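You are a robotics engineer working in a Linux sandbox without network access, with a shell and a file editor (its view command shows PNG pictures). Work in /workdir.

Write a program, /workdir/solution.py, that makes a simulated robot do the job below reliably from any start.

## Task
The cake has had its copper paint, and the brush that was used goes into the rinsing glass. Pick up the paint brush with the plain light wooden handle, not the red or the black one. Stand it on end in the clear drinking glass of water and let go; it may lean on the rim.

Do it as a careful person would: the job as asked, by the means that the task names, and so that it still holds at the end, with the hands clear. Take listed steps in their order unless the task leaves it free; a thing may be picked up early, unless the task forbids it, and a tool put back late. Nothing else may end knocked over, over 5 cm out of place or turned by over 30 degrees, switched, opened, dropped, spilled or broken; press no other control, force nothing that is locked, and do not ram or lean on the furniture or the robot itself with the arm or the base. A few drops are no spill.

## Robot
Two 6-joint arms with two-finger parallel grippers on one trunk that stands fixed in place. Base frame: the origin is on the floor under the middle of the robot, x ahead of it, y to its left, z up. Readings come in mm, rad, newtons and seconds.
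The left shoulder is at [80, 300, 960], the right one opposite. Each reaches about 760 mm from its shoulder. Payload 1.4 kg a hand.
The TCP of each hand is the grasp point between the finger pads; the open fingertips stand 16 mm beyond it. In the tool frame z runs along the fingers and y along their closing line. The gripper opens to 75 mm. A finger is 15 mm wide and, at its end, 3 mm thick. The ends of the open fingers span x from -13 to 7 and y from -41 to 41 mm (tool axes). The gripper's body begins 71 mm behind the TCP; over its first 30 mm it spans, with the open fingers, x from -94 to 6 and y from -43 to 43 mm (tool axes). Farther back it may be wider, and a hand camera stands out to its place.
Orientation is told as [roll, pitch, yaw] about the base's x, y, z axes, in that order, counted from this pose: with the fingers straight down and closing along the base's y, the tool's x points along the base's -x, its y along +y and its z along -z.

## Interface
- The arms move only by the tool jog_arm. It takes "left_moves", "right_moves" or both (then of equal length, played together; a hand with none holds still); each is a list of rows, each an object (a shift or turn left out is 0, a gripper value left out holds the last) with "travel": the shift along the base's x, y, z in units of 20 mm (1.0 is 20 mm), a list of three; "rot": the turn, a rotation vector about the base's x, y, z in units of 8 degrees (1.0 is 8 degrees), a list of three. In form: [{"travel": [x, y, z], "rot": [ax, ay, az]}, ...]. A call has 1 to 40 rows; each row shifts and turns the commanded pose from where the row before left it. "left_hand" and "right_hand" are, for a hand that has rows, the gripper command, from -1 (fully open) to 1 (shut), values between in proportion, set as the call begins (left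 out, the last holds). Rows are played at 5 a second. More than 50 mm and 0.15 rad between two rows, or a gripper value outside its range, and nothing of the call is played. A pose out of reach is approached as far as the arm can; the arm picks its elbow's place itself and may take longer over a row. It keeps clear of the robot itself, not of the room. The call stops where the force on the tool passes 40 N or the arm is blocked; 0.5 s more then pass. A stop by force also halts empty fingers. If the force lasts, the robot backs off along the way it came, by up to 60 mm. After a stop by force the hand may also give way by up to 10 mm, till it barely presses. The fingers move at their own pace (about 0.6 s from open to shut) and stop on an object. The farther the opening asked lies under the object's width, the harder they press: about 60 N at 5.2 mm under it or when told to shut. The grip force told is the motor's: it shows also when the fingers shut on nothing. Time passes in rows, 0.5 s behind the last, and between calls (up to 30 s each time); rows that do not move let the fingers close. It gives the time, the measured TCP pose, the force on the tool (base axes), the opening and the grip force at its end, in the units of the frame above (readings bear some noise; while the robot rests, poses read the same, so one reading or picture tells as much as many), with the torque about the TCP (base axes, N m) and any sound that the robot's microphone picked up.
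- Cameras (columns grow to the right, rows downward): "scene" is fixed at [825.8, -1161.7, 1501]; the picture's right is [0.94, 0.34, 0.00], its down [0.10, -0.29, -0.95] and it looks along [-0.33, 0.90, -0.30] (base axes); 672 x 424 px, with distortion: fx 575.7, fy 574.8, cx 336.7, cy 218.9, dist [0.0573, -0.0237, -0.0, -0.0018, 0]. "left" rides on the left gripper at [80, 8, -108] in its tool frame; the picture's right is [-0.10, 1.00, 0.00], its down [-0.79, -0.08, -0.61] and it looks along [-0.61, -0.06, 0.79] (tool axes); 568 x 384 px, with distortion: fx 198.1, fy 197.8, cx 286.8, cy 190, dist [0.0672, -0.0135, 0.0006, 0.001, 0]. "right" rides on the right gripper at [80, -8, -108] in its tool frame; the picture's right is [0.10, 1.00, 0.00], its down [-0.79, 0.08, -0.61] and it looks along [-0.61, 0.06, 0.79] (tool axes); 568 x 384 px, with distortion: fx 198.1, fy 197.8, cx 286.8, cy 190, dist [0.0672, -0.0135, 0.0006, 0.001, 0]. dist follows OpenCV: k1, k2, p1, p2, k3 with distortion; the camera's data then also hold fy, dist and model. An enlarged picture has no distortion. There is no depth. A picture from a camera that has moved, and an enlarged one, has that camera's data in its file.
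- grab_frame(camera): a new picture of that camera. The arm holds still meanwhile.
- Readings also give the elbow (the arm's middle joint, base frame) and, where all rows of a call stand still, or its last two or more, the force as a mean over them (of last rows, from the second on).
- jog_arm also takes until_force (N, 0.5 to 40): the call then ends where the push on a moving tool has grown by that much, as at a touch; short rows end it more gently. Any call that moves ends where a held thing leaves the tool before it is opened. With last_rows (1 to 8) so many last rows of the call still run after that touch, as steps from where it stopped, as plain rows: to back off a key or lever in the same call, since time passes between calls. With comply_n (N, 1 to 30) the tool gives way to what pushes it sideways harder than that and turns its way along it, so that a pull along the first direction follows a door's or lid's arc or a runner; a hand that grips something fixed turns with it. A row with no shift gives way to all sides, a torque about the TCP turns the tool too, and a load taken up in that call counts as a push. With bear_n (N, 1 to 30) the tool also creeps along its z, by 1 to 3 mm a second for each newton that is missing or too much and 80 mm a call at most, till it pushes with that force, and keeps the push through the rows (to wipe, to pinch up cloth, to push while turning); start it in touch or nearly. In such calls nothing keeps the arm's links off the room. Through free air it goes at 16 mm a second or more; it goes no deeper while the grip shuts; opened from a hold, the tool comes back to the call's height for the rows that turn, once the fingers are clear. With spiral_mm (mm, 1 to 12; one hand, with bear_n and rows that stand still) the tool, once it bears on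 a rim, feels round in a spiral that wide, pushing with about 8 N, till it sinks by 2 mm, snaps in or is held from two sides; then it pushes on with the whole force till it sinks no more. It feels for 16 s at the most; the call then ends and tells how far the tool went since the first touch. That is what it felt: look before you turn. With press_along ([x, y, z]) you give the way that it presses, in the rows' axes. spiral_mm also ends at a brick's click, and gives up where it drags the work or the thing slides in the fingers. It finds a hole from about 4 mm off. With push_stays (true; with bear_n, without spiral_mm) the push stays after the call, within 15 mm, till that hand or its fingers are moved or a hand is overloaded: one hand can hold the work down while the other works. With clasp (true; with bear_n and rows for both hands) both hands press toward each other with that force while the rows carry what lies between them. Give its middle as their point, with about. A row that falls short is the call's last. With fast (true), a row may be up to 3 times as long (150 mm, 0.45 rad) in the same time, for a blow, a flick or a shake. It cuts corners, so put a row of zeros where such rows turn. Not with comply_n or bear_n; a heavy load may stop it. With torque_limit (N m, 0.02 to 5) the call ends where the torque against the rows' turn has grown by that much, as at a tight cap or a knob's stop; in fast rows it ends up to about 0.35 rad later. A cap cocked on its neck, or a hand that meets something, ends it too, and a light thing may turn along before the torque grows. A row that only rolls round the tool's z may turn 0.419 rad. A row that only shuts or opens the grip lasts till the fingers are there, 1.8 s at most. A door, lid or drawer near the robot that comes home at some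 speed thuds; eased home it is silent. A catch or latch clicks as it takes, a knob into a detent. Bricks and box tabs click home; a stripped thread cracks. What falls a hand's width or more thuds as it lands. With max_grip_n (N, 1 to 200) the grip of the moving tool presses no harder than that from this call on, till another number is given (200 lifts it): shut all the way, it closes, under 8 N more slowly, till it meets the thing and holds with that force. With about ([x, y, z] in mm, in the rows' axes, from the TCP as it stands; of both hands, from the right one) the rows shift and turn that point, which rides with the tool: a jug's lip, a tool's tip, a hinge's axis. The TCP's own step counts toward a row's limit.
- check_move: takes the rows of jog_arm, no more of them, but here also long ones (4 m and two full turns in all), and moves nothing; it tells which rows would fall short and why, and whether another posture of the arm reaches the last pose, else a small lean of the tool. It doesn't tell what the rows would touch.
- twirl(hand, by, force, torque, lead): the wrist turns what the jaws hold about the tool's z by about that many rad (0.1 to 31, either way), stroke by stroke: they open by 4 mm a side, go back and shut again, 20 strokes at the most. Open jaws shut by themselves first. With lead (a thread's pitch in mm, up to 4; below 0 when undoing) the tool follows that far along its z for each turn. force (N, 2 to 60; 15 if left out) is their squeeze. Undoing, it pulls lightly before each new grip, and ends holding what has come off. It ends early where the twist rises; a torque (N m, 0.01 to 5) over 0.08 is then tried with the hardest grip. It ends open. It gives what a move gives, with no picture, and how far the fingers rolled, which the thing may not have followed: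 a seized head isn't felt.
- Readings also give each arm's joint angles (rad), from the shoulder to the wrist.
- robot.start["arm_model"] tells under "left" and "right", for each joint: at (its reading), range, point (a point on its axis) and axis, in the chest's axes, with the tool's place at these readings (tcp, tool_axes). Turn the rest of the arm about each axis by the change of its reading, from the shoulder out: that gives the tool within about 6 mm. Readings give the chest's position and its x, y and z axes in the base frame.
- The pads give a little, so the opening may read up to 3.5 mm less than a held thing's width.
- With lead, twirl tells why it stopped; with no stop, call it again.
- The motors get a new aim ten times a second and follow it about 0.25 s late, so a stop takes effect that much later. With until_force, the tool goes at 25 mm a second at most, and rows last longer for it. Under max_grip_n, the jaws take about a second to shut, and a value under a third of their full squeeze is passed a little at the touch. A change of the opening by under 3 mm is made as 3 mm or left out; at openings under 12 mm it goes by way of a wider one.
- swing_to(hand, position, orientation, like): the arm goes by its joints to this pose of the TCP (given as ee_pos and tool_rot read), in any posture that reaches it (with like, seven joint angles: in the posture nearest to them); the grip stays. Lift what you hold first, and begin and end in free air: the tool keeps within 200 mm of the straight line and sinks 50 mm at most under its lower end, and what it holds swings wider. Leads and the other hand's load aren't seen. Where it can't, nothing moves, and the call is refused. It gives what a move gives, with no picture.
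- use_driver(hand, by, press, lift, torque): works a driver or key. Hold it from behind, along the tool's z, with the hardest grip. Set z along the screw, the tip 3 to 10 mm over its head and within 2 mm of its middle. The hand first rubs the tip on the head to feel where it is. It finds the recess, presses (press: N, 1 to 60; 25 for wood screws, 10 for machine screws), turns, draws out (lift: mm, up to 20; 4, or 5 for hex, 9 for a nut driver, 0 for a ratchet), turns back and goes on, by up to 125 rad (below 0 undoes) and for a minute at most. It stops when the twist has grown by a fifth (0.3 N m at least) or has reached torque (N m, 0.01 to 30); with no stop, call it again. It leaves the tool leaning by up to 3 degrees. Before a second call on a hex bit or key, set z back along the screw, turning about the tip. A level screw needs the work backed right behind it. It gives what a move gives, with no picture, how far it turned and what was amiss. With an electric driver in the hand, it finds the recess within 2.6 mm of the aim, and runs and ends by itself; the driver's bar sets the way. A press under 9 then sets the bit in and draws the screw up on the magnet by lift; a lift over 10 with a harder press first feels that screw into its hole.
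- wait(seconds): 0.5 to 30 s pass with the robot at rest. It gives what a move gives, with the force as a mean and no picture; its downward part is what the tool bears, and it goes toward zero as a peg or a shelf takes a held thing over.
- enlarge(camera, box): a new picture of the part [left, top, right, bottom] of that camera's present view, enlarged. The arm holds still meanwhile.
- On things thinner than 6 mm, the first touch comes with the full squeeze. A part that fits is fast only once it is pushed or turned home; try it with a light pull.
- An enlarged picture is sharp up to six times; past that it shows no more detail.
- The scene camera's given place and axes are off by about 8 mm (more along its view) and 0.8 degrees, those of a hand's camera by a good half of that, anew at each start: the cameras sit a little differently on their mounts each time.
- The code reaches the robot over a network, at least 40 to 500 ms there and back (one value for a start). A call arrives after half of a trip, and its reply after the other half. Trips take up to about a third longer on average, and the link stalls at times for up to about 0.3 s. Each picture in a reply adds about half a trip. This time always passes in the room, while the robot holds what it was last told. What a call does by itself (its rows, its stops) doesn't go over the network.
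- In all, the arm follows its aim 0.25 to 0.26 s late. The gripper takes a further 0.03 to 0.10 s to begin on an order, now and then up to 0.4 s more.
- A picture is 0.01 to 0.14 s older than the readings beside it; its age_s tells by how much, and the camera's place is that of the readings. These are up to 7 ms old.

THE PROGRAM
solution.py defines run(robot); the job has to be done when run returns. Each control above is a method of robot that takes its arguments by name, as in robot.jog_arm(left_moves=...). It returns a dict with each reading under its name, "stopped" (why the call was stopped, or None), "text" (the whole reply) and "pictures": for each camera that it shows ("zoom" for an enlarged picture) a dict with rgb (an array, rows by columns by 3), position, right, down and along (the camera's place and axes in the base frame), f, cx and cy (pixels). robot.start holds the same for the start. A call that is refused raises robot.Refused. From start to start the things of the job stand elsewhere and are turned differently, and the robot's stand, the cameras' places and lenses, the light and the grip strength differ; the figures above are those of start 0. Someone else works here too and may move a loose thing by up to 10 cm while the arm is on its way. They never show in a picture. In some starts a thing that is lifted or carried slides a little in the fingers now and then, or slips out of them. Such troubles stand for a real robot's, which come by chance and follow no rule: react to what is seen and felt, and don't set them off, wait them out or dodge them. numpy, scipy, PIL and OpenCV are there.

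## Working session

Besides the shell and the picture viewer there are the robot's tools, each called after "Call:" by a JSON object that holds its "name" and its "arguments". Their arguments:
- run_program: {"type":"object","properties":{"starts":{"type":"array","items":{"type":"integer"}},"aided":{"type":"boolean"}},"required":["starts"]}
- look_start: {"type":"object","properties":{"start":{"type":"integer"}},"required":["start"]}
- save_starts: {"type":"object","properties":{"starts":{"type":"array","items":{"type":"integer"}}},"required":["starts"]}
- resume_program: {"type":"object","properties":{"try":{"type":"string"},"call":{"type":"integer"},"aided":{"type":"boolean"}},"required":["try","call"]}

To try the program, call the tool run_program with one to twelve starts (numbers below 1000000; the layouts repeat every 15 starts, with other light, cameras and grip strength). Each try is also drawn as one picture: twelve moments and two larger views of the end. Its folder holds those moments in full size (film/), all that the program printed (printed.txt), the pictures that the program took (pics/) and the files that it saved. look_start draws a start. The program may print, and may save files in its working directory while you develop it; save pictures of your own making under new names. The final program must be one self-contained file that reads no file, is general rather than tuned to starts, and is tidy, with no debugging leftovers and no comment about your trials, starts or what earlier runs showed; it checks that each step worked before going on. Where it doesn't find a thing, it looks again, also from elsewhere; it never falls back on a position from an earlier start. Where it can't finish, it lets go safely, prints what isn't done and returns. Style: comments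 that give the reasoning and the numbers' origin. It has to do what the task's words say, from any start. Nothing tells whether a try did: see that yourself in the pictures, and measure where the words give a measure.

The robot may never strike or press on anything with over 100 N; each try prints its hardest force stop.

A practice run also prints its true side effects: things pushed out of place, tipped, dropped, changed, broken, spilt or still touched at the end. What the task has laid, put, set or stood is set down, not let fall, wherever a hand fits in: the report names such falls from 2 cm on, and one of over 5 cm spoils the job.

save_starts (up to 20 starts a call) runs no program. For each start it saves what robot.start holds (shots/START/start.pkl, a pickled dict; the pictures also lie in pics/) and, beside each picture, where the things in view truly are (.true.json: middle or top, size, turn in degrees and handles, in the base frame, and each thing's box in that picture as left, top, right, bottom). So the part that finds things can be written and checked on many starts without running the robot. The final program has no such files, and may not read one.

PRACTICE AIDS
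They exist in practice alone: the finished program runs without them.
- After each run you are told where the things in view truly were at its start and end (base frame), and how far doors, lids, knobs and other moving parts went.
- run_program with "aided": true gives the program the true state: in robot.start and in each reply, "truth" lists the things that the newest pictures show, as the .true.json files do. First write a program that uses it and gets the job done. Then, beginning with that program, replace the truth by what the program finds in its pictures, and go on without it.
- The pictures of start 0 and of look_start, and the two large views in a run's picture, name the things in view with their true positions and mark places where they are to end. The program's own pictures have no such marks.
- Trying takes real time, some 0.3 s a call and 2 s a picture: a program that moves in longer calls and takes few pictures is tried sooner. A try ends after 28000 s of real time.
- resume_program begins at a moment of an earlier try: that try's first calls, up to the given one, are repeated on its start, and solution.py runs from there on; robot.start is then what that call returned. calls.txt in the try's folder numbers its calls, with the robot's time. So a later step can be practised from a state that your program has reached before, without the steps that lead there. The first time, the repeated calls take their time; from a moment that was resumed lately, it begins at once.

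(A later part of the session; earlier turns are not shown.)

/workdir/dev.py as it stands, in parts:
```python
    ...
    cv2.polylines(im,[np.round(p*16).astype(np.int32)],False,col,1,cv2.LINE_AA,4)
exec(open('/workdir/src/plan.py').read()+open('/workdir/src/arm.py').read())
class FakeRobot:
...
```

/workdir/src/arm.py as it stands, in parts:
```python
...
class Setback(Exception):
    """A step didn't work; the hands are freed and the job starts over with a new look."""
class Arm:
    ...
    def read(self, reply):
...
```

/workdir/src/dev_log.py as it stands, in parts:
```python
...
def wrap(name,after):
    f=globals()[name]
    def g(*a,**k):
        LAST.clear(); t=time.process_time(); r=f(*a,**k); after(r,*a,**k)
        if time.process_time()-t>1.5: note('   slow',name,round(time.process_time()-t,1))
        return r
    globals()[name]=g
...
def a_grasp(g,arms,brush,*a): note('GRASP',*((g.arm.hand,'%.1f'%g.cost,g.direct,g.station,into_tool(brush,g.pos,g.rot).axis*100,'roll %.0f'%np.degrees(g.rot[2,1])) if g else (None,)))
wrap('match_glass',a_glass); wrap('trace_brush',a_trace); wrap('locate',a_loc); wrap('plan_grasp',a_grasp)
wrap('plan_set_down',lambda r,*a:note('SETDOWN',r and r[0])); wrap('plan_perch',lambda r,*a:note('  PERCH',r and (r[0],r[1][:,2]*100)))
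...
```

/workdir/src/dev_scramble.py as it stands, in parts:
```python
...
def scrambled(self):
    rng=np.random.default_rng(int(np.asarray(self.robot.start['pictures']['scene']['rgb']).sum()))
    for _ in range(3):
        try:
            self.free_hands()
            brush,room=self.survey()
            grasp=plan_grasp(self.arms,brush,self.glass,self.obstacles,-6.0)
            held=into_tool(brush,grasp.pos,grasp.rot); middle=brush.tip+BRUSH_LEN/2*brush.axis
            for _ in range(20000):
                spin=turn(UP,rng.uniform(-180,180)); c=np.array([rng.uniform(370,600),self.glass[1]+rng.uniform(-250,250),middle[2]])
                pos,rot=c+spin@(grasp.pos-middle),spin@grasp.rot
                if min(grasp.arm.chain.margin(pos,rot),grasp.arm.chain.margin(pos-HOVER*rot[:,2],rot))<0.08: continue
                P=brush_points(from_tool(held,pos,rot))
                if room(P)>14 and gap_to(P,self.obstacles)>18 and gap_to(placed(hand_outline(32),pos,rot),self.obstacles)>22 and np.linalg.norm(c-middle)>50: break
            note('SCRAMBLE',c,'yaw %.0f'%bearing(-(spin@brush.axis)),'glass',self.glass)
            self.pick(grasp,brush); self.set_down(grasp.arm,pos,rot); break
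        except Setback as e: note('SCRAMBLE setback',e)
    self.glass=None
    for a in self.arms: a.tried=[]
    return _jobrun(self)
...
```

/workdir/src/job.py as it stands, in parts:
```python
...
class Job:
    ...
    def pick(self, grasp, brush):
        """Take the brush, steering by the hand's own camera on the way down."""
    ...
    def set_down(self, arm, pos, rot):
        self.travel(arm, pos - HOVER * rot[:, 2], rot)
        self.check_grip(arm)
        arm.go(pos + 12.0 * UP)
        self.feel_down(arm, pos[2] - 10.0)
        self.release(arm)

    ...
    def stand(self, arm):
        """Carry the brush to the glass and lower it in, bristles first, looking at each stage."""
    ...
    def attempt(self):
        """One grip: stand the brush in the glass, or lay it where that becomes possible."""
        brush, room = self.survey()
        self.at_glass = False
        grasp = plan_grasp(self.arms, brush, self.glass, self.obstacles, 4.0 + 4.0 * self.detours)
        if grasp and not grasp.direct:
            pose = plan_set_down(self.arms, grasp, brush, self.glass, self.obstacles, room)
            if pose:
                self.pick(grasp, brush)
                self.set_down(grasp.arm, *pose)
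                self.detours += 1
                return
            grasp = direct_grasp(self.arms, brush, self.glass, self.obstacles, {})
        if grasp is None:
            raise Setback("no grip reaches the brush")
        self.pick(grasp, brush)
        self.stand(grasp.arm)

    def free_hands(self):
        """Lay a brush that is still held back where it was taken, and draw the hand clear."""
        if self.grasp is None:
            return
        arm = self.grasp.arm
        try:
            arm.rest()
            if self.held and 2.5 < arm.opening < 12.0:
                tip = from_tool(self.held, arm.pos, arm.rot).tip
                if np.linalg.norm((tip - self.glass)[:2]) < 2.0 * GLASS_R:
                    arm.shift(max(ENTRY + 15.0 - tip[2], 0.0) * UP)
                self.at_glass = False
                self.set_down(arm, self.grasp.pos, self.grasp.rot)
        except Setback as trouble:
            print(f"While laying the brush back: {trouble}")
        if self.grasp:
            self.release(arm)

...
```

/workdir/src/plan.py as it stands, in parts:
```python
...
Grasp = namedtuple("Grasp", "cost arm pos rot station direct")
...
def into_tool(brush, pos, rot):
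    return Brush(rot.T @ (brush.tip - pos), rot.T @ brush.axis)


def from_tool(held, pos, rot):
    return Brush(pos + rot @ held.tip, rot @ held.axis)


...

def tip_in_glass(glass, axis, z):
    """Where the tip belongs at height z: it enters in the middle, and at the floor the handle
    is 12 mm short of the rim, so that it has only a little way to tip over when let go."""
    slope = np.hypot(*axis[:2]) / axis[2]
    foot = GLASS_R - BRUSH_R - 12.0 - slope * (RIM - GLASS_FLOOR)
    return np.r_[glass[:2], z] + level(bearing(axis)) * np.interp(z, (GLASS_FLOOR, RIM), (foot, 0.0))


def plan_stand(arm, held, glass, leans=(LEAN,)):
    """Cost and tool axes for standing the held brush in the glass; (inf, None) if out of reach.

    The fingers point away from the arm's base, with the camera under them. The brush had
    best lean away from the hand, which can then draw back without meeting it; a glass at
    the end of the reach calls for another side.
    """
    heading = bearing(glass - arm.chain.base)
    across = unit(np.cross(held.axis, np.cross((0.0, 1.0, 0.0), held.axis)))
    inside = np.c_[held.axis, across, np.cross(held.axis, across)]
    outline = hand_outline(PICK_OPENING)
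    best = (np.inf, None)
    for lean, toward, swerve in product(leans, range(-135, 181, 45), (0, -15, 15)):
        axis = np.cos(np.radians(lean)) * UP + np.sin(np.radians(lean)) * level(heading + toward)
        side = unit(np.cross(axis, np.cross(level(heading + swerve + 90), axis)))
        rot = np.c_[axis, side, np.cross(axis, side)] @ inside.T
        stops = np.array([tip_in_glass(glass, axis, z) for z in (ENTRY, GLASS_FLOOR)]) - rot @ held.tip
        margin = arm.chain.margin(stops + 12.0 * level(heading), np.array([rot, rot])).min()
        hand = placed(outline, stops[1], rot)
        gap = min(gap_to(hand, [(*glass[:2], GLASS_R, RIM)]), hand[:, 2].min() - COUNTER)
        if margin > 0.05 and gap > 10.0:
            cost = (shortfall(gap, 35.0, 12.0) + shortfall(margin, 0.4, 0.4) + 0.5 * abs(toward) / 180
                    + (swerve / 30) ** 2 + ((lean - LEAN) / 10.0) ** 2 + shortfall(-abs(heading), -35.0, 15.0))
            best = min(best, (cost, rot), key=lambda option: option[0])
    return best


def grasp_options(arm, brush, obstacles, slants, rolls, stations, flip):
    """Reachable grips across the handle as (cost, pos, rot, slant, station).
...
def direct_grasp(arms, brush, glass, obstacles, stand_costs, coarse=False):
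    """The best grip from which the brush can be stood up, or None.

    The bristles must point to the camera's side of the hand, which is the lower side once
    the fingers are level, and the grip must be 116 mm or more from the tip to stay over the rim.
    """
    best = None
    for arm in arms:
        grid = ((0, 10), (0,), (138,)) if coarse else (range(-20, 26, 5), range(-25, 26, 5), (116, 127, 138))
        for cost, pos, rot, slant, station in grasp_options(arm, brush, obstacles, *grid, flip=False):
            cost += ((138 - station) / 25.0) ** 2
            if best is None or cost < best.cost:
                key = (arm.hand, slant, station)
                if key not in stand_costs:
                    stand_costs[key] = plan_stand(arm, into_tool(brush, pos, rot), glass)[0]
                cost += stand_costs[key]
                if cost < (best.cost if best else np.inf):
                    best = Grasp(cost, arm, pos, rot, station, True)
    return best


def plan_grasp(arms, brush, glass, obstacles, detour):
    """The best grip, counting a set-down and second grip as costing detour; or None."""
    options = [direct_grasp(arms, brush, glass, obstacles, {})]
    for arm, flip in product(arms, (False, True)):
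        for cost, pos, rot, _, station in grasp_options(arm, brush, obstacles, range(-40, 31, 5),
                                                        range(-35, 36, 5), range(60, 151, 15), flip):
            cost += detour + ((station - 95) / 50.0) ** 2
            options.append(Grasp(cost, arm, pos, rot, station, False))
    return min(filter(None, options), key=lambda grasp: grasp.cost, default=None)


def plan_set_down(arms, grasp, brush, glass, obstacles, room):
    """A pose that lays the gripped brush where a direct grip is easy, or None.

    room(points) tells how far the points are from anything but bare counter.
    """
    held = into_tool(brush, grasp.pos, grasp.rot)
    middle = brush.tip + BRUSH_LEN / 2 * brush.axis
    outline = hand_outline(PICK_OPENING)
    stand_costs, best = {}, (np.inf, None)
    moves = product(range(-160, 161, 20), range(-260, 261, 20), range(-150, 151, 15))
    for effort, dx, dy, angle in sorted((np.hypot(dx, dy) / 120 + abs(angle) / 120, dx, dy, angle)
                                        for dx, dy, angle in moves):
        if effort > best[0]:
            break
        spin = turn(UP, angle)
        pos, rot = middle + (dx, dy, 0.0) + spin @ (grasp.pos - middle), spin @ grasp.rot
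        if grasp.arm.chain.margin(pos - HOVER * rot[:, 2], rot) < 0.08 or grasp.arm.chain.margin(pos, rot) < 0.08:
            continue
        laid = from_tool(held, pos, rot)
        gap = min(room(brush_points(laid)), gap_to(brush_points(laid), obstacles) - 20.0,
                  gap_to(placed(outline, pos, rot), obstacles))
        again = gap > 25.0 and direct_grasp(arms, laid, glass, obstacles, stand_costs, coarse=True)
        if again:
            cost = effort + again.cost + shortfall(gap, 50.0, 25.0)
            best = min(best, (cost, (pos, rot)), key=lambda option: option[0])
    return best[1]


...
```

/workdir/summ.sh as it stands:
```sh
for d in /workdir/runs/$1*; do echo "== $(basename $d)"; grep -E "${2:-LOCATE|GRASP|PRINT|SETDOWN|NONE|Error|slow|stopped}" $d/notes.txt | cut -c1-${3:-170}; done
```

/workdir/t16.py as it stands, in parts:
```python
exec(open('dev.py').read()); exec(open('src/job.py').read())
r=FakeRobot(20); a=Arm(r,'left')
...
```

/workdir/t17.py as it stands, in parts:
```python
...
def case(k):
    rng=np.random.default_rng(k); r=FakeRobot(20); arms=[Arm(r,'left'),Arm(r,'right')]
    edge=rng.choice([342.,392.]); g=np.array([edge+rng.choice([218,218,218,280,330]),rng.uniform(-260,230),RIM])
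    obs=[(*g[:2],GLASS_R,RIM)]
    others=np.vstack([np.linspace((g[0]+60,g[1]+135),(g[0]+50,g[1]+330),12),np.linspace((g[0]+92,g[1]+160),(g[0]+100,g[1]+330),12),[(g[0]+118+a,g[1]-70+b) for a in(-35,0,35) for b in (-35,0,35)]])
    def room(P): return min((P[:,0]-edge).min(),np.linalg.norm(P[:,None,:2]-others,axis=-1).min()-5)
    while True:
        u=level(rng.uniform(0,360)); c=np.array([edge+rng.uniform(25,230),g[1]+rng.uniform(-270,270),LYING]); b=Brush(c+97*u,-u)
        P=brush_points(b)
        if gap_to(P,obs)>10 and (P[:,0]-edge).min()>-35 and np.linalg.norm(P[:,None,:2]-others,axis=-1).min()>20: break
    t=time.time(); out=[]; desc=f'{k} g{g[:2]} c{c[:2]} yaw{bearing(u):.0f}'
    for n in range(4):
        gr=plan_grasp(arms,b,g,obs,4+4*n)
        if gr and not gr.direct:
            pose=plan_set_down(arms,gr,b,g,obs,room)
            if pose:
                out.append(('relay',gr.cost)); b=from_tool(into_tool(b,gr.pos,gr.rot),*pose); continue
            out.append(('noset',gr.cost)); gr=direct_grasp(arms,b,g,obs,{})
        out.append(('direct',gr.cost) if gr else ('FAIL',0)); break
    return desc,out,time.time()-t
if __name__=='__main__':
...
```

Call:
{"name": "run_program", "arguments": {"starts": [68,69,70,71,72,73,74,75,76,77,78,79], "aided": true}}

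```text
start 68: the program ran to its end; ended at 108 s after 99 calls; force stops 0; side effects: none; picture: runs/015_start68/film.png
truly, at the start (base frame, mm): wooden paint brush middle [427.0, 147.0, 918.0], turned -104.0 degrees; rinsing glass middle [560.0, 33.0, 960.0], turned -90.0 degrees; wooden paint brush bristles middle [407.0, 63.0, 918.0], turned to 0.3 degrees (shut 0.0, open 55.0); wide black brush middle [614.0, 272.0, 919.0], turned -86.0 degrees; wide black brush bristles middle [620.0, 182.0, 920.0], turned to 0.4 degrees (shut 0.0, open 55.0); top tool cabinet drawer middle [552.0, 385.0, 779.0], slid to 0.0 (shut 0.0, open 475.0); fine red brush middle [656.0, 281.0, 917.0], turned -93.0 degrees; fine red brush bristles middle [652.0, 199.0, 917.0], turned to 0.3 degrees (shut 0.0, open 55.0); pink icing comb middle [630.0, -350.0, 915.0], turned -90.0 degrees
truly, at the end (base frame, mm): wooden paint brush middle [586.0, 22.0, 1002.0], turned 154.0 degrees; rinsing glass middle [560.0, 33.0, 960.0], turned -90.0 degrees; wide black brush middle [614.0, 272.0, 919.0], turned -86.0 degrees; pink icing comb middle [630.0, -350.0, 915.0], turned -90.0 degrees; wide black brush bristles middle [620.0, 182.0, 920.0], turned to 0.4 degrees (shut 0.0, open 55.0); fine red brush middle [656.0, 281.0, 917.0], turned -93.0 degrees; fine red brush bristles middle [652.0, 199.0, 917.0], turned to 0.3 degrees (shut 0.0, open 55.0); top tool cabinet drawer middle [552.0, 385.0, 779.0], slid to 0.0 (shut 0.0, open 475.0)
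truly, parts that move: wooden paint brush bristles turns from 0 (shut) to 55 (open) degrees: 0.3 at the start, -4 to 0.5 on the way, 0 at the end; wide black brush bristles turns from 0 (shut) to 55 (open) degrees: 0.4 at the start, 0.4 to 0.4 on the way, 0.4 at the end; top tool cabinet drawer slides from 0 (shut) to 475 (open) mm: 0 at the start, 0 to 0 on the way, 0 at the end; fine red brush bristles turns from 0 (shut) to 55 (open) degrees: 0.3 at the start, 0.3 to 0.3 on the way, 0.3 at the end; second tool cabinet drawer slides from 0 (shut) to 475 (open) mm: 0 at the start, 0 to 0 on the way, 0 at the end; turntable platter turns from 0 (shut) to 360 (open) degrees: 0 at the start, 0 to 0 on the way, 0 at the end
The wooden brush stands in the glass.

start 69: the program ran to its end; ended at 101 s after 97 calls; force stops 0; side effects: none; picture: runs/015_start69/film.png
truly, at the start (base frame, mm): wooden paint brush middle [416.0, -93.0, 918.0], turned -168.0 degrees; rinsing glass middle [560.0, -8.0, 960.0], turned -90.0 degrees; wide black brush middle [614.0, 231.0, 919.0], turned -86.0 degrees; top tool cabinet drawer middle [552.0, 285.0, 779.0], slid to 0.0 (shut 0.0, open 475.0); wide black brush bristles middle [620.0, 141.0, 920.0], turned to 0.4 degrees (shut 0.0, open 55.0); fine red brush middle [656.0, 240.0, 917.0], turned -93.0 degrees; wooden paint brush bristles middle [332.0, -111.0, 918.0], turned to 0.3 degrees (shut 0.0, open 55.0); pink icing comb middle [630.0, -450.0, 915.0], turned -90.0 degrees
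truly, at the end (base frame, mm): wooden paint brush middle [583.0, 9.0, 1002.0], turned -148.0 degrees; rinsing glass middle [560.0, -8.0, 960.0], turned -90.0 degrees; wide black brush middle [614.0, 231.0, 919.0], turned -86.0 degrees; fine red brush middle [656.0, 240.0, 917.0], turned -93.0 degrees; pink icing comb middle [630.0, -450.0, 915.0], turned -90.0 degrees; top tool cabinet drawer middle [552.0, 285.0, 779.0], slid to 0.0 (shut 0.0, open 475.0); small paint bowl middle [678.0, -78.0, 937.0], turned -90.0 degrees
truly, parts that move: top tool cabinet drawer slides from 0 (shut) to 475 (open) mm: 0 at the start, 0 to 0 on the way, 0 at the end; wide black brush bristles turns from 0 (shut) to 55 (open) degrees: 0.4 at the start, 0.4 to 0.4 on the way, 0.4 at the end; wooden paint brush bristles turns from 0 (shut) to 55 (open) degrees: 0.3 at the start, -5.9 to 0.5 on the way, 0 at the end; left base cupboard door turns from 0 (shut) to 108 (open) degrees: 0 at the start, 0 to 0 on the way, 0 at the end; turntable platter turns from 0 (shut) to 360 (open) degrees: 0 at the start, 0 to 0 on the way, 0 at the end
The wooden brush stands in the glass.

start 70: the program ran to its end; ended at 114 s after 100 calls; force stops 0; side effects: none; picture: runs/015_start70/film.png
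truly, at the start (base frame, mm): wooden paint brush middle [433.0, 154.0, 918.0], turned 5.0 degrees; rinsing glass middle [610.0, 162.0, 960.0], turned -90.0 degrees; wooden paint brush bristles middle [518.0, 162.0, 918.0], turned to 0.3 degrees (shut 0.0, open 55.0); top tool cabinet drawer middle [602.0, 385.0, 779.0], slid to 0.0 (shut 0.0, open 475.0); wide black brush bristles middle [670.0, 311.0, 920.0], turned to 0.4 degrees (shut 0.0, open 55.0); wide black brush middle [664.0, 401.0, 919.0], turned -86.0 degrees; pink icing comb middle [680.0, -350.0, 915.0], turned -90.0 degrees; second tool cabinet drawer middle [602.0, 385.0, 635.0], slid to 0.0 (shut 0.0, open 475.0); fine red brush middle [706.0, 410.0, 917.0], turned -93.0 degrees; left base cupboard door middle [404.0, -142.0, 510.0], turned to 0.0 degrees (shut 0.0, open 108.0)
truly, at the end (base frame, mm): wooden paint brush middle [598.0, 191.0, 1006.0], turned -80.0 degrees; rinsing glass middle [610.0, 162.0, 960.0], turned -90.0 degrees; wide black brush bristles middle [670.0, 311.0, 920.0], turned to 0.4 degrees (shut 0.0, open 55.0); wide black brush middle [664.0, 401.0, 919.0], turned -86.0 degrees; pink icing comb middle [680.0, -350.0, 915.0], turned -90.0 degrees; fine red brush bristles middle [702.0, 328.0, 917.0], turned to 0.3 degrees (shut 0.0, open 55.0); fine red brush middle [706.0, 410.0, 917.0], turned -93.0 degrees
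truly, parts that move: wooden paint brush bristles turns from 0 (shut) to 55 (open) degrees: 0.3 at the start, -1.4 to 0.5 on the way, -0.5 at the end; top tool cabinet drawer slides from 0 (shut) to 475 (open) mm: 0 at the start, 0 to 0 on the way, 0 at the end; wide black brush bristles turns from 0 (shut) to 55 (open) degrees: 0.4 at the start, 0.4 to 0.4 on the way, 0.4 at the end; second tool cabinet drawer slides from 0 (shut) to 475 (open) mm: 0 at the start, 0 to 0 on the way, 0 at the end; left base cupboard door turns from 0 (shut) to 108 (open) degrees: 0 at the start, 0 to 0 on the way, 0 at the end; fine red brush bristles turns from 0 (shut) to 55 (open) degrees: 0.3 at the start, 0.3 to 0.3 on the way, 0.3 at the end; turntable platter turns from 0 (shut) to 360 (open) degrees: 0 at the start, 0 to 0 on the way, 0 at the end
The wooden brush stands in the glass.

start 71: the program ran to its end; ended at 134 s after 115 calls; force stops 0; side effects: none; picture: runs/015_start71/film.png
truly, at the start (base frame, mm): wooden paint brush middle [488.0, 211.0, 918.0], turned -24.0 degrees; rinsing glass middle [560.0, 30.0, 960.0], turned -90.0 degrees; wooden paint brush bristles middle [566.0, 177.0, 918.0], turned to 0.3 degrees (shut 0.0, open 55.0); wide black brush middle [614.0, 269.0, 919.0], turned -86.0 degrees; wide black brush bristles middle [620.0, 179.0, 920.0], turned to 0.4 degrees (shut 0.0, open 55.0); top tool cabinet drawer middle [552.0, 385.0, 779.0], slid to 0.0 (shut 0.0, open 475.0); fine red brush middle [656.0, 278.0, 917.0], turned -93.0 degrees; pink icing comb middle [630.0, -350.0, 915.0], turned -90.0 degrees
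truly, at the end (base frame, mm): wooden paint brush middle [583.0, 48.0, 1002.0], turned -146.0 degrees; rinsing glass middle [560.0, 30.0, 960.0], turned -90.0 degrees; wide black brush middle [614.0, 269.0, 919.0], turned -86.0 degrees; pink icing comb middle [630.0, -350.0, 915.0], turned -90.0 degrees; wide black brush bristles middle [620.0, 179.0, 920.0], turned to 0.4 degrees (shut 0.0, open 55.0); fine red brush middle [656.0, 278.0, 917.0], turned -93.0 degrees; top tool cabinet drawer middle [552.0, 385.0, 779.0], slid to 0.0 (shut 0.0, open 475.0)
truly, parts that move: wooden paint brush bristles turns from 0 (shut) to 55 (open) degrees: 0.3 at the start, 0 to 0.5 on the way, 0 at the end; wide black brush bristles turns from 0 (shut) to 55 (open) degrees: 0.4 at the start, 0.4 to 0.4 on the way, 0.4 at the end; top tool cabinet drawer slides from 0 (shut) to 475 (open) mm: 0 at the start, 0 to 0 on the way, 0 at the end; fine red brush bristles turns from 0 (shut) to 55 (open) degrees: 0.3 at the start, 0.3 to 0.3 on the way, 0.3 at the end; second tool cabinet drawer slides from 0 (shut) to 475 (open) mm: 0 at the start, 0 to 0 on the way, 0 at the end; left base cupboard door turns from 0 (shut) to 108 (open) degrees: 0 at the start, 0 to 0 on the way, 0 at the end; turntable platter turns from 0 (shut) to 360 (open) degrees: 0 at the start, 0 to 0 on the way, 0 at the end
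Starting over: the brush has been moved
The wooden brush stands in the glass.

start 72: the program ran to its end; ended at 125 s after 115 calls; force stops 0; side effects: none; picture: runs/015_start72/film.png
truly, at the start (base frame, mm): wooden paint brush middle [372.0, -237.0, 918.0], turned 82.0 degrees; rinsing glass middle [560.0, -193.0, 960.0], turned -90.0 degrees; top tool cabinet drawer middle [552.0, 335.0, 779.0], slid to 0.0 (shut 0.0, open 475.0); wooden paint brush bristles middle [385.0, -152.0, 918.0], turned to 0.3 degrees (shut 0.0, open 55.0); pink icing comb middle [630.0, -400.0, 915.0], turned -90.0 degrees; wide black brush middle [614.0, 46.0, 919.0], turned -86.0 degrees; fine red brush middle [656.0, 55.0, 917.0], turned -93.0 degrees
truly, at the end (base frame, mm): wooden paint brush middle [588.0, -186.0, 1002.0], turned -167.0 degrees; rinsing glass middle [560.0, -193.0, 960.0], turned -90.0 degrees; pink icing comb middle [630.0, -400.0, 915.0], turned -90.0 degrees; small paint bowl middle [678.0, -263.0, 937.0], turned -90.0 degrees; top tool cabinet drawer middle [552.0, 335.0, 779.0], slid to 0.0 (shut 0.0, open 475.0); wide black brush middle [614.0, 46.0, 919.0], turned -86.0 degrees; wide black brush bristles middle [620.0, -44.0, 920.0], turned to 0.4 degrees (shut 0.0, open 55.0); fine red brush middle [656.0, 55.0, 917.0], turned -93.0 degrees
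truly, parts that move: top tool cabinet drawer slides from 0 (shut) to 475 (open) mm: 0 at the start, 0 to 0 on the way, 0 at the end; wooden paint brush bristles turns from 0 (shut) to 55 (open) degrees: 0.3 at the start, -2.3 to 0.5 on the way, 0 at the end; wide black brush bristles turns from 0 (shut) to 55 (open) degrees: 0.4 at the start, 0.4 to 0.4 on the way, 0.4 at the end; left base cupboard door turns from 0 (shut) to 108 (open) degrees: 0 at the start, 0 to 0 on the way, 0 at the end; fine red brush bristles turns from 0 (shut) to 55 (open) degrees: 0.3 at the start, 0.3 to 0.3 on the way, 0.3 at the end; turntable platter turns from 0 (shut) to 360 (open) degrees: 0 at the start, 0 to 0 on the way, 0 at the end
The wooden brush stands in the glass.

start 73: the program ran to its end; ended at 121 s after 118 calls; force stops 0; side effects: none; picture: runs/015_start73/film.png
truly, at the start (base frame, mm): wooden paint brush middle [398.0, 88.0, 918.0], turned 129.0 degrees; rinsing glass middle [560.0, 61.0, 960.0], turned -90.0 degrees; wooden paint brush bristles middle [344.0, 154.0, 918.0], turned to 0.3 degrees (shut 0.0, open 55.0); wide black brush middle [614.0, 300.0, 919.0], turned -86.0 degrees; wide black brush bristles middle [620.0, 210.0, 920.0], turned to 0.4 degrees (shut 0.0, open 55.0); top tool cabinet drawer middle [552.0, 285.0, 779.0], slid to 0.0 (shut 0.0, open 475.0); fine red brush middle [656.0, 309.0, 917.0], turned -93.0 degrees; pink icing comb middle [630.0, -450.0, 915.0], turned -90.0 degrees
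truly, at the end (base frame, mm): wooden paint brush middle [587.0, 50.0, 1002.0], turned 157.0 degrees; rinsing glass middle [560.0, 61.0, 960.0], turned -90.0 degrees; wide black brush middle [614.0, 300.0, 919.0], turned -86.0 degrees; wide black brush bristles middle [620.0, 210.0, 920.0], turned to 0.4 degrees (shut 0.0, open 55.0); fine red brush middle [656.0, 309.0, 917.0], turned -93.0 degrees; fine red brush bristles middle [652.0, 227.0, 917.0], turned to 0.3 degrees (shut 0.0, open 55.0); pink icing comb middle [630.0, -450.0, 915.0], turned -90.0 degrees; top tool cabinet drawer middle [552.0, 285.0, 779.0], slid to 0.0 (shut 0.0, open 475.0)
truly, parts that move: wooden paint brush bristles turns from 0 (shut) to 55 (open) degrees: 0.3 at the start, -3 to 0.5 on the way, 0.1 at the end; wide black brush bristles turns from 0 (shut) to 55 (open) degrees: 0.4 at the start, 0.4 to 0.4 on the way, 0.4 at the end; top tool cabinet drawer slides from 0 (shut) to 475 (open) mm: 0 at the start, 0 to 0 on the way, 0 at the end; fine red brush bristles turns from 0 (shut) to 55 (open) degrees: 0.3 at the start, 0.3 to 0.3 on the way, 0.3 at the end; second tool cabinet drawer slides from 0 (shut) to 475 (open) mm: 0 at the start, 0 to 0 on the way, 0 at the end; third tool cabinet drawer slides from 0 (shut) to 475 (open) mm: 0 at the start, 0 to 0 on the way, 0 at the end; turntable platter turns from 0 (shut) to 360 (open) degrees: 0 at the start, 0 to 0 on the way, 0 at the end
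The wooden brush stands in the glass.

start 74: the program ran to its end; ended at 200 s after 137 calls; force stops 0; side effects: none; picture: runs/015_start74/film.png
truly, at the start (base frame, mm): wooden paint brush middle [463.0, -21.0, 918.0], turned 102.0 degrees; rinsing glass middle [709.0, -50.0, 960.0], turned -90.0 degrees; wooden paint brush bristles middle [445.0, 63.0, 918.0], turned to 0.3 degrees (shut 0.0, open 55.0); top tool cabinet drawer middle [552.0, 335.0, 779.0], slid to 0.0 (shut 0.0, open 475.0); pink icing comb middle [630.0, -400.0, 915.0], turned -90.0 degrees
truly, at the end (base frame, mm): wooden paint brush middle [699.0, -21.0, 1005.0], turned -65.0 degrees; rinsing glass middle [709.0, -50.0, 960.0], turned -90.0 degrees; pink icing comb middle [630.0, -400.0, 915.0], turned -90.0 degrees; top tool cabinet drawer middle [552.0, 335.0, 779.0], slid to 0.0 (shut 0.0, open 475.0)
truly, parts that move: wooden paint brush bristles turns from 0 (shut) to 55 (open) degrees: 0.3 at the start, -7 to 0.4 on the way, 0.2 at the end; top tool cabinet drawer slides from 0 (shut) to 475 (open) mm: 0 at the start, 0 to 0 on the way, 0 at the end; wide black brush bristles turns from 0 (shut) to 55 (open) degrees: 0.4 at the start, 0.4 to 0.4 on the way, 0.4 at the end; fine red brush bristles turns from 0 (shut) to 55 (open) degrees: 0.3 at the start, 0.3 to 0.3 on the way, 0.3 at the end; left base cupboard door turns from 0 (shut) to 108 (open) degrees: 0 at the start, 0 to 0 on the way, 0 at the end; turntable platter turns from 0 (shut) to 360 (open) degrees: 0 at the start, 0 to 0 on the way, 0 at the end
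Starting over: stopped in row 6 (right hand): the held thing left the tool; the commanded pose is now the measured one
The wooden brush stands in the glass.

start 75: the program ran to its end; ended at 150 s after 98 calls; force stops 0; side effects: none; picture: runs/015_start75/film.png
truly, at the start (base frame, mm): wooden paint brush middle [406.0, -35.0, 918.0], turned -146.0 degrees; rinsing glass middle [620.0, -50.0, 960.0], turned -90.0 degrees; top tool cabinet drawer middle [552.0, 335.0, 779.0], slid to 0.0 (shut 0.0, open 475.0); wooden paint brush bristles middle [335.0, -83.0, 918.0], turned to 0.3 degrees (shut 0.0, open 55.0); wide black brush middle [674.0, 189.0, 919.0], turned -86.0 degrees; pink icing comb middle [630.0, -400.0, 915.0], turned -90.0 degrees; fine red brush middle [716.0, 198.0, 917.0], turned -93.0 degrees; wide black brush bristles middle [680.0, 99.0, 920.0], turned to 0.4 degrees (shut 0.0, open 55.0)
truly, at the end (base frame, mm): wooden paint brush middle [648.0, -58.0, 1002.0], turned 164.0 degrees; rinsing glass middle [620.0, -50.0, 960.0], turned -90.0 degrees; pink icing comb middle [630.0, -400.0, 915.0], turned -90.0 degrees; wide black brush middle [674.0, 189.0, 919.0], turned -86.0 degrees; top tool cabinet drawer middle [552.0, 335.0, 779.0], slid to 0.0 (shut 0.0, open 475.0); wide black brush bristles middle [680.0, 99.0, 920.0], turned to 0.4 degrees (shut 0.0, open 55.0); fine red brush middle [716.0, 198.0, 917.0], turned -93.0 degrees
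truly, parts that move: top tool cabinet drawer slides from 0 (shut) to 475 (open) mm: 0 at the start, 0 to 0 on the way, 0 at the end; wooden paint brush bristles turns from 0 (shut) to 55 (open) degrees: 0.3 at the start, -1.4 to 0.5 on the way, 0 at the end; wide black brush bristles turns from 0 (shut) to 55 (open) degrees: 0.4 at the start, 0.4 to 0.4 on the way, 0.4 at the end; left base cupboard door turns from 0 (shut) to 108 (open) degrees: 0 at the start, 0 to 0 on the way, 0 at the end; turntable platter turns from 0 (shut) to 360 (open) degrees: 0 at the start, 0 to 0 on the way, 0 at the end; fine red brush bristles turns from 0 (shut) to 55 (open) degrees: 0.3 at the start, 0.3 to 0.3 on the way, 0.3 at the end
The wooden brush stands in the glass.

start 76: the program ran to its end; ended at 104 s after 95 calls; force stops 0; side effects: none; picture: runs/015_start76/film.png
truly, at the start (base frame, mm): wooden paint brush middle [508.0, -132.0, 918.0], turned 114.0 degrees; rinsing glass middle [610.0, -134.0, 960.0], turned -90.0 degrees; wooden paint brush bristles middle [473.0, -54.0, 918.0], turned to 0.3 degrees (shut 0.0, open 55.0); top tool cabinet drawer middle [602.0, 335.0, 779.0], slid to 0.0 (shut 0.0, open 475.0); pink icing comb middle [680.0, -400.0, 915.0], turned -90.0 degrees; second tool cabinet drawer middle [602.0, 335.0, 635.0], slid to 0.0 (shut 0.0, open 475.0); left base cupboard door middle [404.0, -192.0, 510.0], turned to 0.0 degrees (shut 0.0, open 108.0); wide black brush middle [664.0, 105.0, 919.0], turned -86.0 degrees; small paint bowl middle [728.0, -204.0, 937.0], turned -90.0 degrees; fine red brush middle [706.0, 114.0, 917.0], turned -93.0 degrees
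truly, at the end (base frame, mm): wooden paint brush middle [592.0, -157.0, 1002.0], turned 55.0 degrees; rinsing glass middle [610.0, -134.0, 960.0], turned -90.0 degrees; pink icing comb middle [680.0, -400.0, 915.0], turned -90.0 degrees; wide black brush middle [664.0, 105.0, 919.0], turned -86.0 degrees; top tool cabinet drawer middle [602.0, 335.0, 779.0], slid to 0.0 (shut 0.0, open 475.0); small paint bowl middle [728.0, -204.0, 937.0], turned -90.0 degrees
truly, parts that move: wooden paint brush bristles turns from 0 (shut) to 55 (open) degrees: 0.3 at the start, -0.2 to 0.4 on the way, 0.1 at the end; top tool cabinet drawer slides from 0 (shut) to 475 (open) mm: 0 at the start, 0 to 0 on the way, 0 at the end; second tool cabinet drawer slides from 0 (shut) to 475 (open) mm: 0 at the start, 0 to 0 on the way, 0 at the end; left base cupboard door turns from 0 (shut) to 108 (open) degrees: 0 at the start, 0 to 0 on the way, 0 at the end; wide black brush bristles turns from 0 (shut) to 55 (open) degrees: 0.4 at the start, 0.4 to 0.4 on the way, 0.4 at the end; fine red brush bristles turns from 0 (shut) to 55 (open) degrees: 0.3 at the start, 0.3 to 0.3 on the way, 0.3 at the end; turntable platter turns from 0 (shut) to 360 (open) degrees: 0 at the start, 0 to 0 on the way, 0 at the end
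The wooden brush stands in the glass.

start 77: the program ran to its end; ended at 150 s after 117 calls; force stops 0; side effects: none; picture: runs/015_start77/film.png
truly, at the start (base frame, mm): wooden paint brush middle [396.0, -237.0, 918.0], turned 105.0 degrees; rinsing glass middle [560.0, -170.0, 960.0], turned -90.0 degrees; top tool cabinet drawer middle [552.0, 335.0, 779.0], slid to 0.0 (shut 0.0, open 475.0); wooden paint brush bristles middle [373.0, -155.0, 918.0], turned to 0.3 degrees (shut 0.0, open 55.0); wide black brush middle [614.0, 69.0, 919.0], turned -86.0 degrees; pink icing comb middle [630.0, -400.0, 915.0], turned -90.0 degrees; fine red brush middle [656.0, 78.0, 917.0], turned -93.0 degrees
truly, at the end (base frame, mm): wooden paint brush middle [588.0, -164.0, 1002.0], turned -168.0 degrees; rinsing glass middle [560.0, -170.0, 960.0], turned -90.0 degrees; pink icing comb middle [630.0, -400.0, 915.0], turned -90.0 degrees; small paint bowl middle [678.0, -240.0, 937.0], turned -90.0 degrees; top tool cabinet drawer middle [552.0, 335.0, 779.0], slid to 0.0 (shut 0.0, open 475.0); wide black brush middle [614.0, 69.0, 919.0], turned -86.0 degrees; fine red brush middle [656.0, 78.0, 917.0], turned -93.0 degrees
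truly, parts that move: top tool cabinet drawer slides from 0 (shut) to 475 (open) mm: 0 at the start, 0 to 0 on the way, 0 at the end; wooden paint brush bristles turns from 0 (shut) to 55 (open) degrees: 0.3 at the start, -6.8 to 0.7 on the way, -0 at the end; wide black brush bristles turns from 0 (shut) to 55 (open) degrees: 0.4 at the start, 0.4 to 0.4 on the way, 0.4 at the end; turntable platter turns from 0 (shut) to 360 (open) degrees: 0 at the start, 0 to 0 on the way, 0 at the end; left base cupboard door turns from 0 (shut) to 108 (open) degrees: 0 at the start, 0 to 0 on the way, 0 at the end; fine red brush bristles turns from 0 (shut) to 55 (open) degrees: 0.3 at the start, 0.3 to 0.3 on the way, 0.3 at the end
The wooden brush stands in the glass.

start 78: the program ran to its end; ended at 154 s after 119 calls; force stops 0; side effects: none; picture: runs/015_start78/film.png
truly, at the start (base frame, mm): wooden paint brush middle [428.0, -11.0, 918.0], turned -124.0 degrees; rinsing glass middle [610.0, -110.0, 960.0], turned -90.0 degrees; wooden paint brush bristles middle [380.0, -82.0, 918.0], turned to 0.3 degrees (shut 0.0, open 55.0); top tool cabinet drawer middle [602.0, 335.0, 779.0], slid to 0.0 (shut 0.0, open 475.0); pink icing comb middle [680.0, -400.0, 915.0], turned -90.0 degrees; second tool cabinet drawer middle [602.0, 335.0, 635.0], slid to 0.0 (shut 0.0, open 475.0); wide black brush middle [664.0, 129.0, 919.0], turned -86.0 degrees; left base cupboard door middle [404.0, -192.0, 510.0], turned to 0.0 degrees (shut 0.0, open 108.0); fine red brush middle [706.0, 138.0, 917.0], turned -93.0 degrees; small paint bowl middle [728.0, -180.0, 937.0], turned -90.0 degrees; wide black brush bristles middle [670.0, 39.0,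 920.0], turned to 0.4 degrees (shut 0.0, open 55.0)
truly, at the end (base frame, mm): wooden paint brush middle [637.0, -100.0, 1002.0], turned -159.0 degrees; rinsing glass middle [610.0, -110.0, 960.0], turned -90.0 degrees; pink icing comb middle [680.0, -400.0, 915.0], turned -90.0 degrees; wide black brush middle [664.0, 129.0, 919.0], turned -86.0 degrees; top tool cabinet drawer middle [602.0, 335.0, 779.0], slid to 0.0 (shut 0.0, open 475.0); fine red brush middle [706.0, 138.0, 917.0], turned -93.0 degrees
truly, parts that move: wooden paint brush bristles turns from 0 (shut) to 55 (open) degrees: 0.3 at the start, -12.5 to 0.5 on the way, 0 at the end; top tool cabinet drawer slides from 0 (shut) to 475 (open) mm: 0 at the start, 0 to 0 on the way, 0 at the end; second tool cabinet drawer slides from 0 (shut) to 475 (open) mm: 0 at the start, 0 to 0 on the way, 0 at the end; left base cupboard door turns from 0 (shut) to 108 (open) degrees: 0 at the start, 0 to 0 on the way, 0 at the end; wide black brush bristles turns from 0 (shut) to 55 (open) degrees: 0.4 at the start, 0.4 to 0.4 on the way, 0.4 at the end; fine red brush bristles turns from 0 (shut) to 55 (open) degrees: 0.3 at the start, 0.3 to 0.3 on the way, 0.3 at the end; turntable platter turns from 0 (shut) to 360 (open) degrees: 0 at the start, 0 to 0 on the way, 0 at the end
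The wooden brush stands in the glass.

start 79: the program ran to its end; ended at 131 s after 114 calls; force stops 0; side effects: none; picture: runs/015_start79/film.png
truly, at the start (base frame, mm): wooden paint brush middle [439.0, -31.0, 918.0], turned -134.0 degrees; rinsing glass middle [560.0, -190.0, 960.0], turned -90.0 degrees; top tool cabinet drawer middle [552.0, 285.0, 779.0], slid to 0.0 (shut 0.0, open 475.0); pink icing comb middle [630.0, -450.0, 915.0], turned -90.0 degrees; wooden paint brush bristles middle [380.0, -93.0, 918.0], turned to 0.3 degrees (shut 0.0, open 55.0); wide black brush middle [614.0, 49.0, 919.0], turned -86.0 degrees; fine red brush middle [656.0, 58.0, 917.0], turned -93.0 degrees
truly, at the end (base frame, mm): wooden paint brush middle [589.0, -184.0, 1003.0], turned -165.0 degrees; rinsing glass middle [560.0, -190.0, 960.0], turned -90.0 degrees; small paint bowl middle [678.0, -260.0, 937.0], turned -90.0 degrees; pink icing comb middle [630.0, -450.0, 915.0], turned -90.0 degrees; top tool cabinet drawer middle [552.0, 285.0, 779.0], slid to 0.0 (shut 0.0, open 475.0); wide black brush middle [614.0, 49.0, 919.0], turned -86.0 degrees; wide black brush bristles middle [620.0, -41.0, 920.0], turned to 0.4 degrees (shut 0.0, open 55.0); fine red brush middle [656.0, 58.0, 917.0], turned -93.0 degrees
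truly, parts that move: top tool cabinet drawer slides from 0 (shut) to 475 (open) mm: 0 at the start, 0 to 0 on the way, 0 at the end; wooden paint brush bristles turns from 0 (shut) to 55 (open) degrees: 0.3 at the start, -6.5 to 0.5 on the way, 0 at the end; wide black brush bristles turns from 0 (shut) to 55 (open) degrees: 0.4 at the start, 0.4 to 0.4 on the way, 0.4 at the end; fine red brush bristles turns from 0 (shut) to 55 (open) degrees: 0.3 at the start, 0.3 to 0.3 on the way, 0.3 at the end; left base cupboard door turns from 0 (shut) to 108 (open) degrees: 0 at the start, 0 to 0 on the way, 0 at the end; turntable platter turns from 0 (shut) to 360 (open) degrees: 0 at the start, 0 to 0 on the way, 0 at the end
The wooden brush stands in the glass.
```

```bash
cd /workdir && sh summ.sh 015 'SCRAMBLE|RELEASE|GRASP|PRINT St|PRINT Not|PRINT Wh|SETDOWN|Error|slow|stopped' 130
```

```text
== 015_start68
GRASP left -5.7 False 90 [-100.   -0.   -0.] roll -5
SCRAMBLE [391. 190. 918.] yaw 63 glass [ 556.   38. 1006.]
GRASP left 0.1 True 138 [-100.    0.    9.] roll 0
RELEASE tip [-10.   5.   1.] lean 22 at rim 21
== 015_start69
GRASP right -5.8 False 90 [-98.   0.  18.] roll 0
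SCRAMBLE [ 448. -161.  918.] yaw -117 glass [ 553.  -12. 1006.]
GRASP right 0.6 True 138 [-97.   0.  26.] roll 0
RELEASE tip [-13.  -5.   0.] lean 24 at rim 23
== 015_start70
GRASP left -5.8 False 90 [ 98.  -0. -17.] roll -0
SCRAMBLE [455. 295. 918.] yaw -61 glass [ 607.  162. 1006.]
GRASP left 0.3 True 138 [-100.   -0.   -9.] roll -0
RELEASE tip [ 4. -0.  3.] lean 22 at rim 32
== 015_start71
GRASP left -5.7 False 105 [ 98.   0. -17.] roll -0
SCRAMBLE [387. -29. 918.] yaw -82 glass [ 573.   40. 1006.]
GRASP right 0.6 True 138 [-97.   0.  26.] roll -5
PRINT Starting over: the brush has been moved
GRASP right 0.4 True 138 [-98.  -0.  18.] roll 0
RELEASE tip [-11.  -5.   2.] lean 24 at rim 23
== 015_start72
GRASP right -6.0 False 90 [-100.   -0.   -0.] roll 0
SCRAMBLE [ 431. -215.  918.] yaw -77 glass [ 563. -190. 1006.]
GRASP right 0.3 True 138 [-100.    0.    0.] roll -5
RELEASE tip [-14.  -2.   1.] lean 25 at rim 24
== 015_start73
GRASP left -5.8 False 90 [-98.  -0.  17.] roll 0
SCRAMBLE [483. 198. 918.] yaw 109 glass [ 563.   56. 1006.]
SCRAMBLE setback the brush isn't under the hand
GRASP left -5.8 False 90 [-98.   0.  18.] roll -0
SCRAMBLE [482. 258. 918.] yaw 150 glass [ 563.   57. 1006.]
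GRASP left 0.4 True 138 [-97.  -0.  26.] roll 0
RELEASE tip [-6.  2.  1.] lean 21 at rim 24
== 015_start74
GRASP right -5.4 False 90 [-97.  -0. -26.] roll 5
SCRAMBLE [ 419. -217.  919.] yaw 91 glass [ 703.  -46. 1006.]
GRASP right 0.6 True 138 [-100.   -0.   -9.] roll -0
      jog r 6 103.6 [ 428. -263.  972.] F [ 1.  0. -0.] 0.0 stopped in row 6 (right hand): the held thing left the tool; the comma
PRINT Starting over: stopped in row 6 (right hand): the held thing left the tool; the commanded pose is now the measured one
GRASP right 1.1 True 138 [-100.   -0.    9.] roll 5
RELEASE tip [3. 0. 5.] lean 16 at rim 22
== 015_start75
GRASP right -5.8 False 90 [-98.   0.  17.] roll 0
SCRAMBLE [406. -99. 918.] yaw -64 glass [ 616.  -50. 1006.]
GRASP right 0.4 True 138 [-98.   0.  17.] roll -5
RELEASE tip [-10.   2.   3.] lean 24 at rim 24
== 015_start76
GRASP right -4.9 False 90 [100.   0.   9.] roll -10
SCRAMBLE [463. -40. 918.] yaw 107 glass [ 620. -134. 1006.]
GRASP right 1.2 True 138 [-98.  -0. -17.] roll 5
RELEASE tip [ 7. 18.  8.] lean 28 at rim 20
== 015_start77
GRASP right -5.9 False 90 [100.   0.   0.] roll 0
SCRAMBLE [ 421. -147.  918.] yaw 119 glass [ 562. -166. 1006.]
SCRAMBLE setback the brush has been moved
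GRASP right -5.8 False 90 [98.  0. 17.] roll -0
SCRAMBLE [ 419. -119.  918.] yaw -76 glass [ 566. -176. 1006.]
GRASP right 0.4 True 138 [-98.   0.  17.] roll -5
RELEASE tip [-14.  -3.   1.] lean 24 at rim 23
== 015_start78
GRASP right -5.6 False 90 [-97.  -0.  26.] roll -0
SCRAMBLE [ 520. -220.  918.] yaw 167 glass [ 606. -106. 1006.]
SCRAMBLE setback the brush isn't under the hand
GRASP right -5.2 False 75 [-94.  -0.  34.] roll 0
SCRAMBLE [ 519. -281.  918.] yaw 118 glass [ 607. -107. 1006.]
GRASP right 0.8 True 138 [-97.  -0.  26.] roll 5
RELEASE tip [-8. -2. -0.] lean 22 at rim 24
== 015_start79
GRASP right -5.6 False 90 [-97.   0.  26.] roll -0
SCRAMBLE [379. -26. 917.] yaw -87 glass [ 557. -189. 1006.]
SCRAMBLE setback the brush has been moved
GRASP right -5.7 False 75 [-98.   0.  17.] roll -0
SCRAMBLE [375. -68. 918.] yaw -107 glass [ 558. -189. 1006.]
GRASP right 0.2 True 138 [-98.   0.  17.] roll -0
RELEASE tip [-12.  -5.   0.] lean 24 at rim 24
```

```bash
cd /workdir && python3 - <<'EOF'
def sub(path, old, new):
    s=open(path).read(); assert s.count(old)==1,(path,old,s.count(old)); open(path,'w').write(s.replace(old,new))
s=open('src/plan.py').read()
a=s.index('def plan_grasp('); b=s.index('def plan_set_down(')
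s=s[:a]+'''def plan_grasps(arms, brush, glass, obstacles, detour):
    """The best grip of each kind, cheapest first; a set-down and second grip count as detour."""
    grasps = [direct_grasp(arms, brush, glass, obstacles, {})]
    for arm, flip in product(arms, (False, True)):
        options = grasp_options(arm, brush, obstacles, range(-40, 31, 5), range(-35, 36, 5), range(60, 151, 15), flip)
        grasps.append(min((Grasp(cost + detour + ((station - 95) / 50.0) ** 2, arm, pos, rot, station, False)
                           for cost, pos, rot, _, station in options), key=by_cost, default=None))
    return sorted(filter(None, grasps), key=by_cost)


'''+s[b:]
s=s.replace('key=lambda option: option[0]','key=by_cost')
s=s.replace('''def tip_in_glass(''','''def by_cost(option):
    return option[0]


def tip_in_glass(''')
s=s.replace('((0, 10), (0,), (138,))','((-20, -10, 0, 10, 20), (0,), (138,))')
open('src/plan.py','w').write(s)
s=open('src/job.py').read()
a=s.index('        grasp = plan_grasp('); b=s.index('    def free_hands(')
s=s[:a]+'''        for grasp in plan_grasps(self.arms, brush, self.glass, self.obstacles, 4.0 + 4.0 * self.detours):
            if grasp.direct:
                self.pick(grasp, brush)
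                return self.stand(grasp.arm)
            pose = plan_set_down(self.arms, grasp, brush, self.glass, self.obstacles, room)
            if pose:
                self.pick(grasp, brush)
                self.detours += 1
                return self.set_down(grasp.arm, *pose)
        raise Setback("no grip reaches the brush")

'''+s[b:]
open('src/job.py','w').write(s)
s=open('t17.py').read()
a=s.index('        gr=plan_grasp('); b=s.index('    return desc')
s=s[:a]+'''        for gr in plan_grasps(arms,b,g,obs,4+4*n):
            if gr.direct: out.append(('direct',gr.cost)); break
            pose=plan_set_down(arms,gr,b,g,obs,room)
            if pose: out.append(('relay',gr.cost)); b=from_tool(into_tool(b,gr.pos,gr.rot),*pose); break
            out.append(('noset',gr.cost))
        else: out.append(('FAIL',0))
        if out[-1][0]!='relay': break
'''+s[b:]
s=s.replace('[218,218,218,280,330]','[218,218,280,330,367]')
open('t17.py','w').write(s)
sub('src/dev_log.py',"wrap('plan_grasp',a_grasp)","wrap('plan_grasps',lambda r,*a:a_grasp(r[0] if r else None,*a))")
sub('src/dev_scramble.py',"plan_grasp(self.arms,brush,self.glass,self.obstacles,-6.0)","plan_grasps(self.arms,brush,self.glass,self.obstacles,-6.0)[0]")
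EOF
OMP_NUM_THREADS=1 timeout 570 python3 t17.py 300
```

```text
Counter({('direct',): 196, ('relay', 'direct'): 101, ('noset', 'relay', 'direct'): 3})
time max 5.9
13 g[759. 159.] c[471. -69.] yaw-68 [('noset', np.float64(5.0)), ('relay', np.float64(5.0)), ('direct', np.float64(2.1))] 4.6
28 g[759. 174.] c[424. -69.] yaw-84 [('noset', np.float64(4.3)), ('relay', np.float64(4.4)), ('direct', np.float64(1.3))] 3.9
206 g[759. -70.] c[483. 142.] yaw-1 [('noset', np.float64(4.4)), ('relay', np.float64(7.2)), ('direct', np.float64(1.5))] 5.9
```

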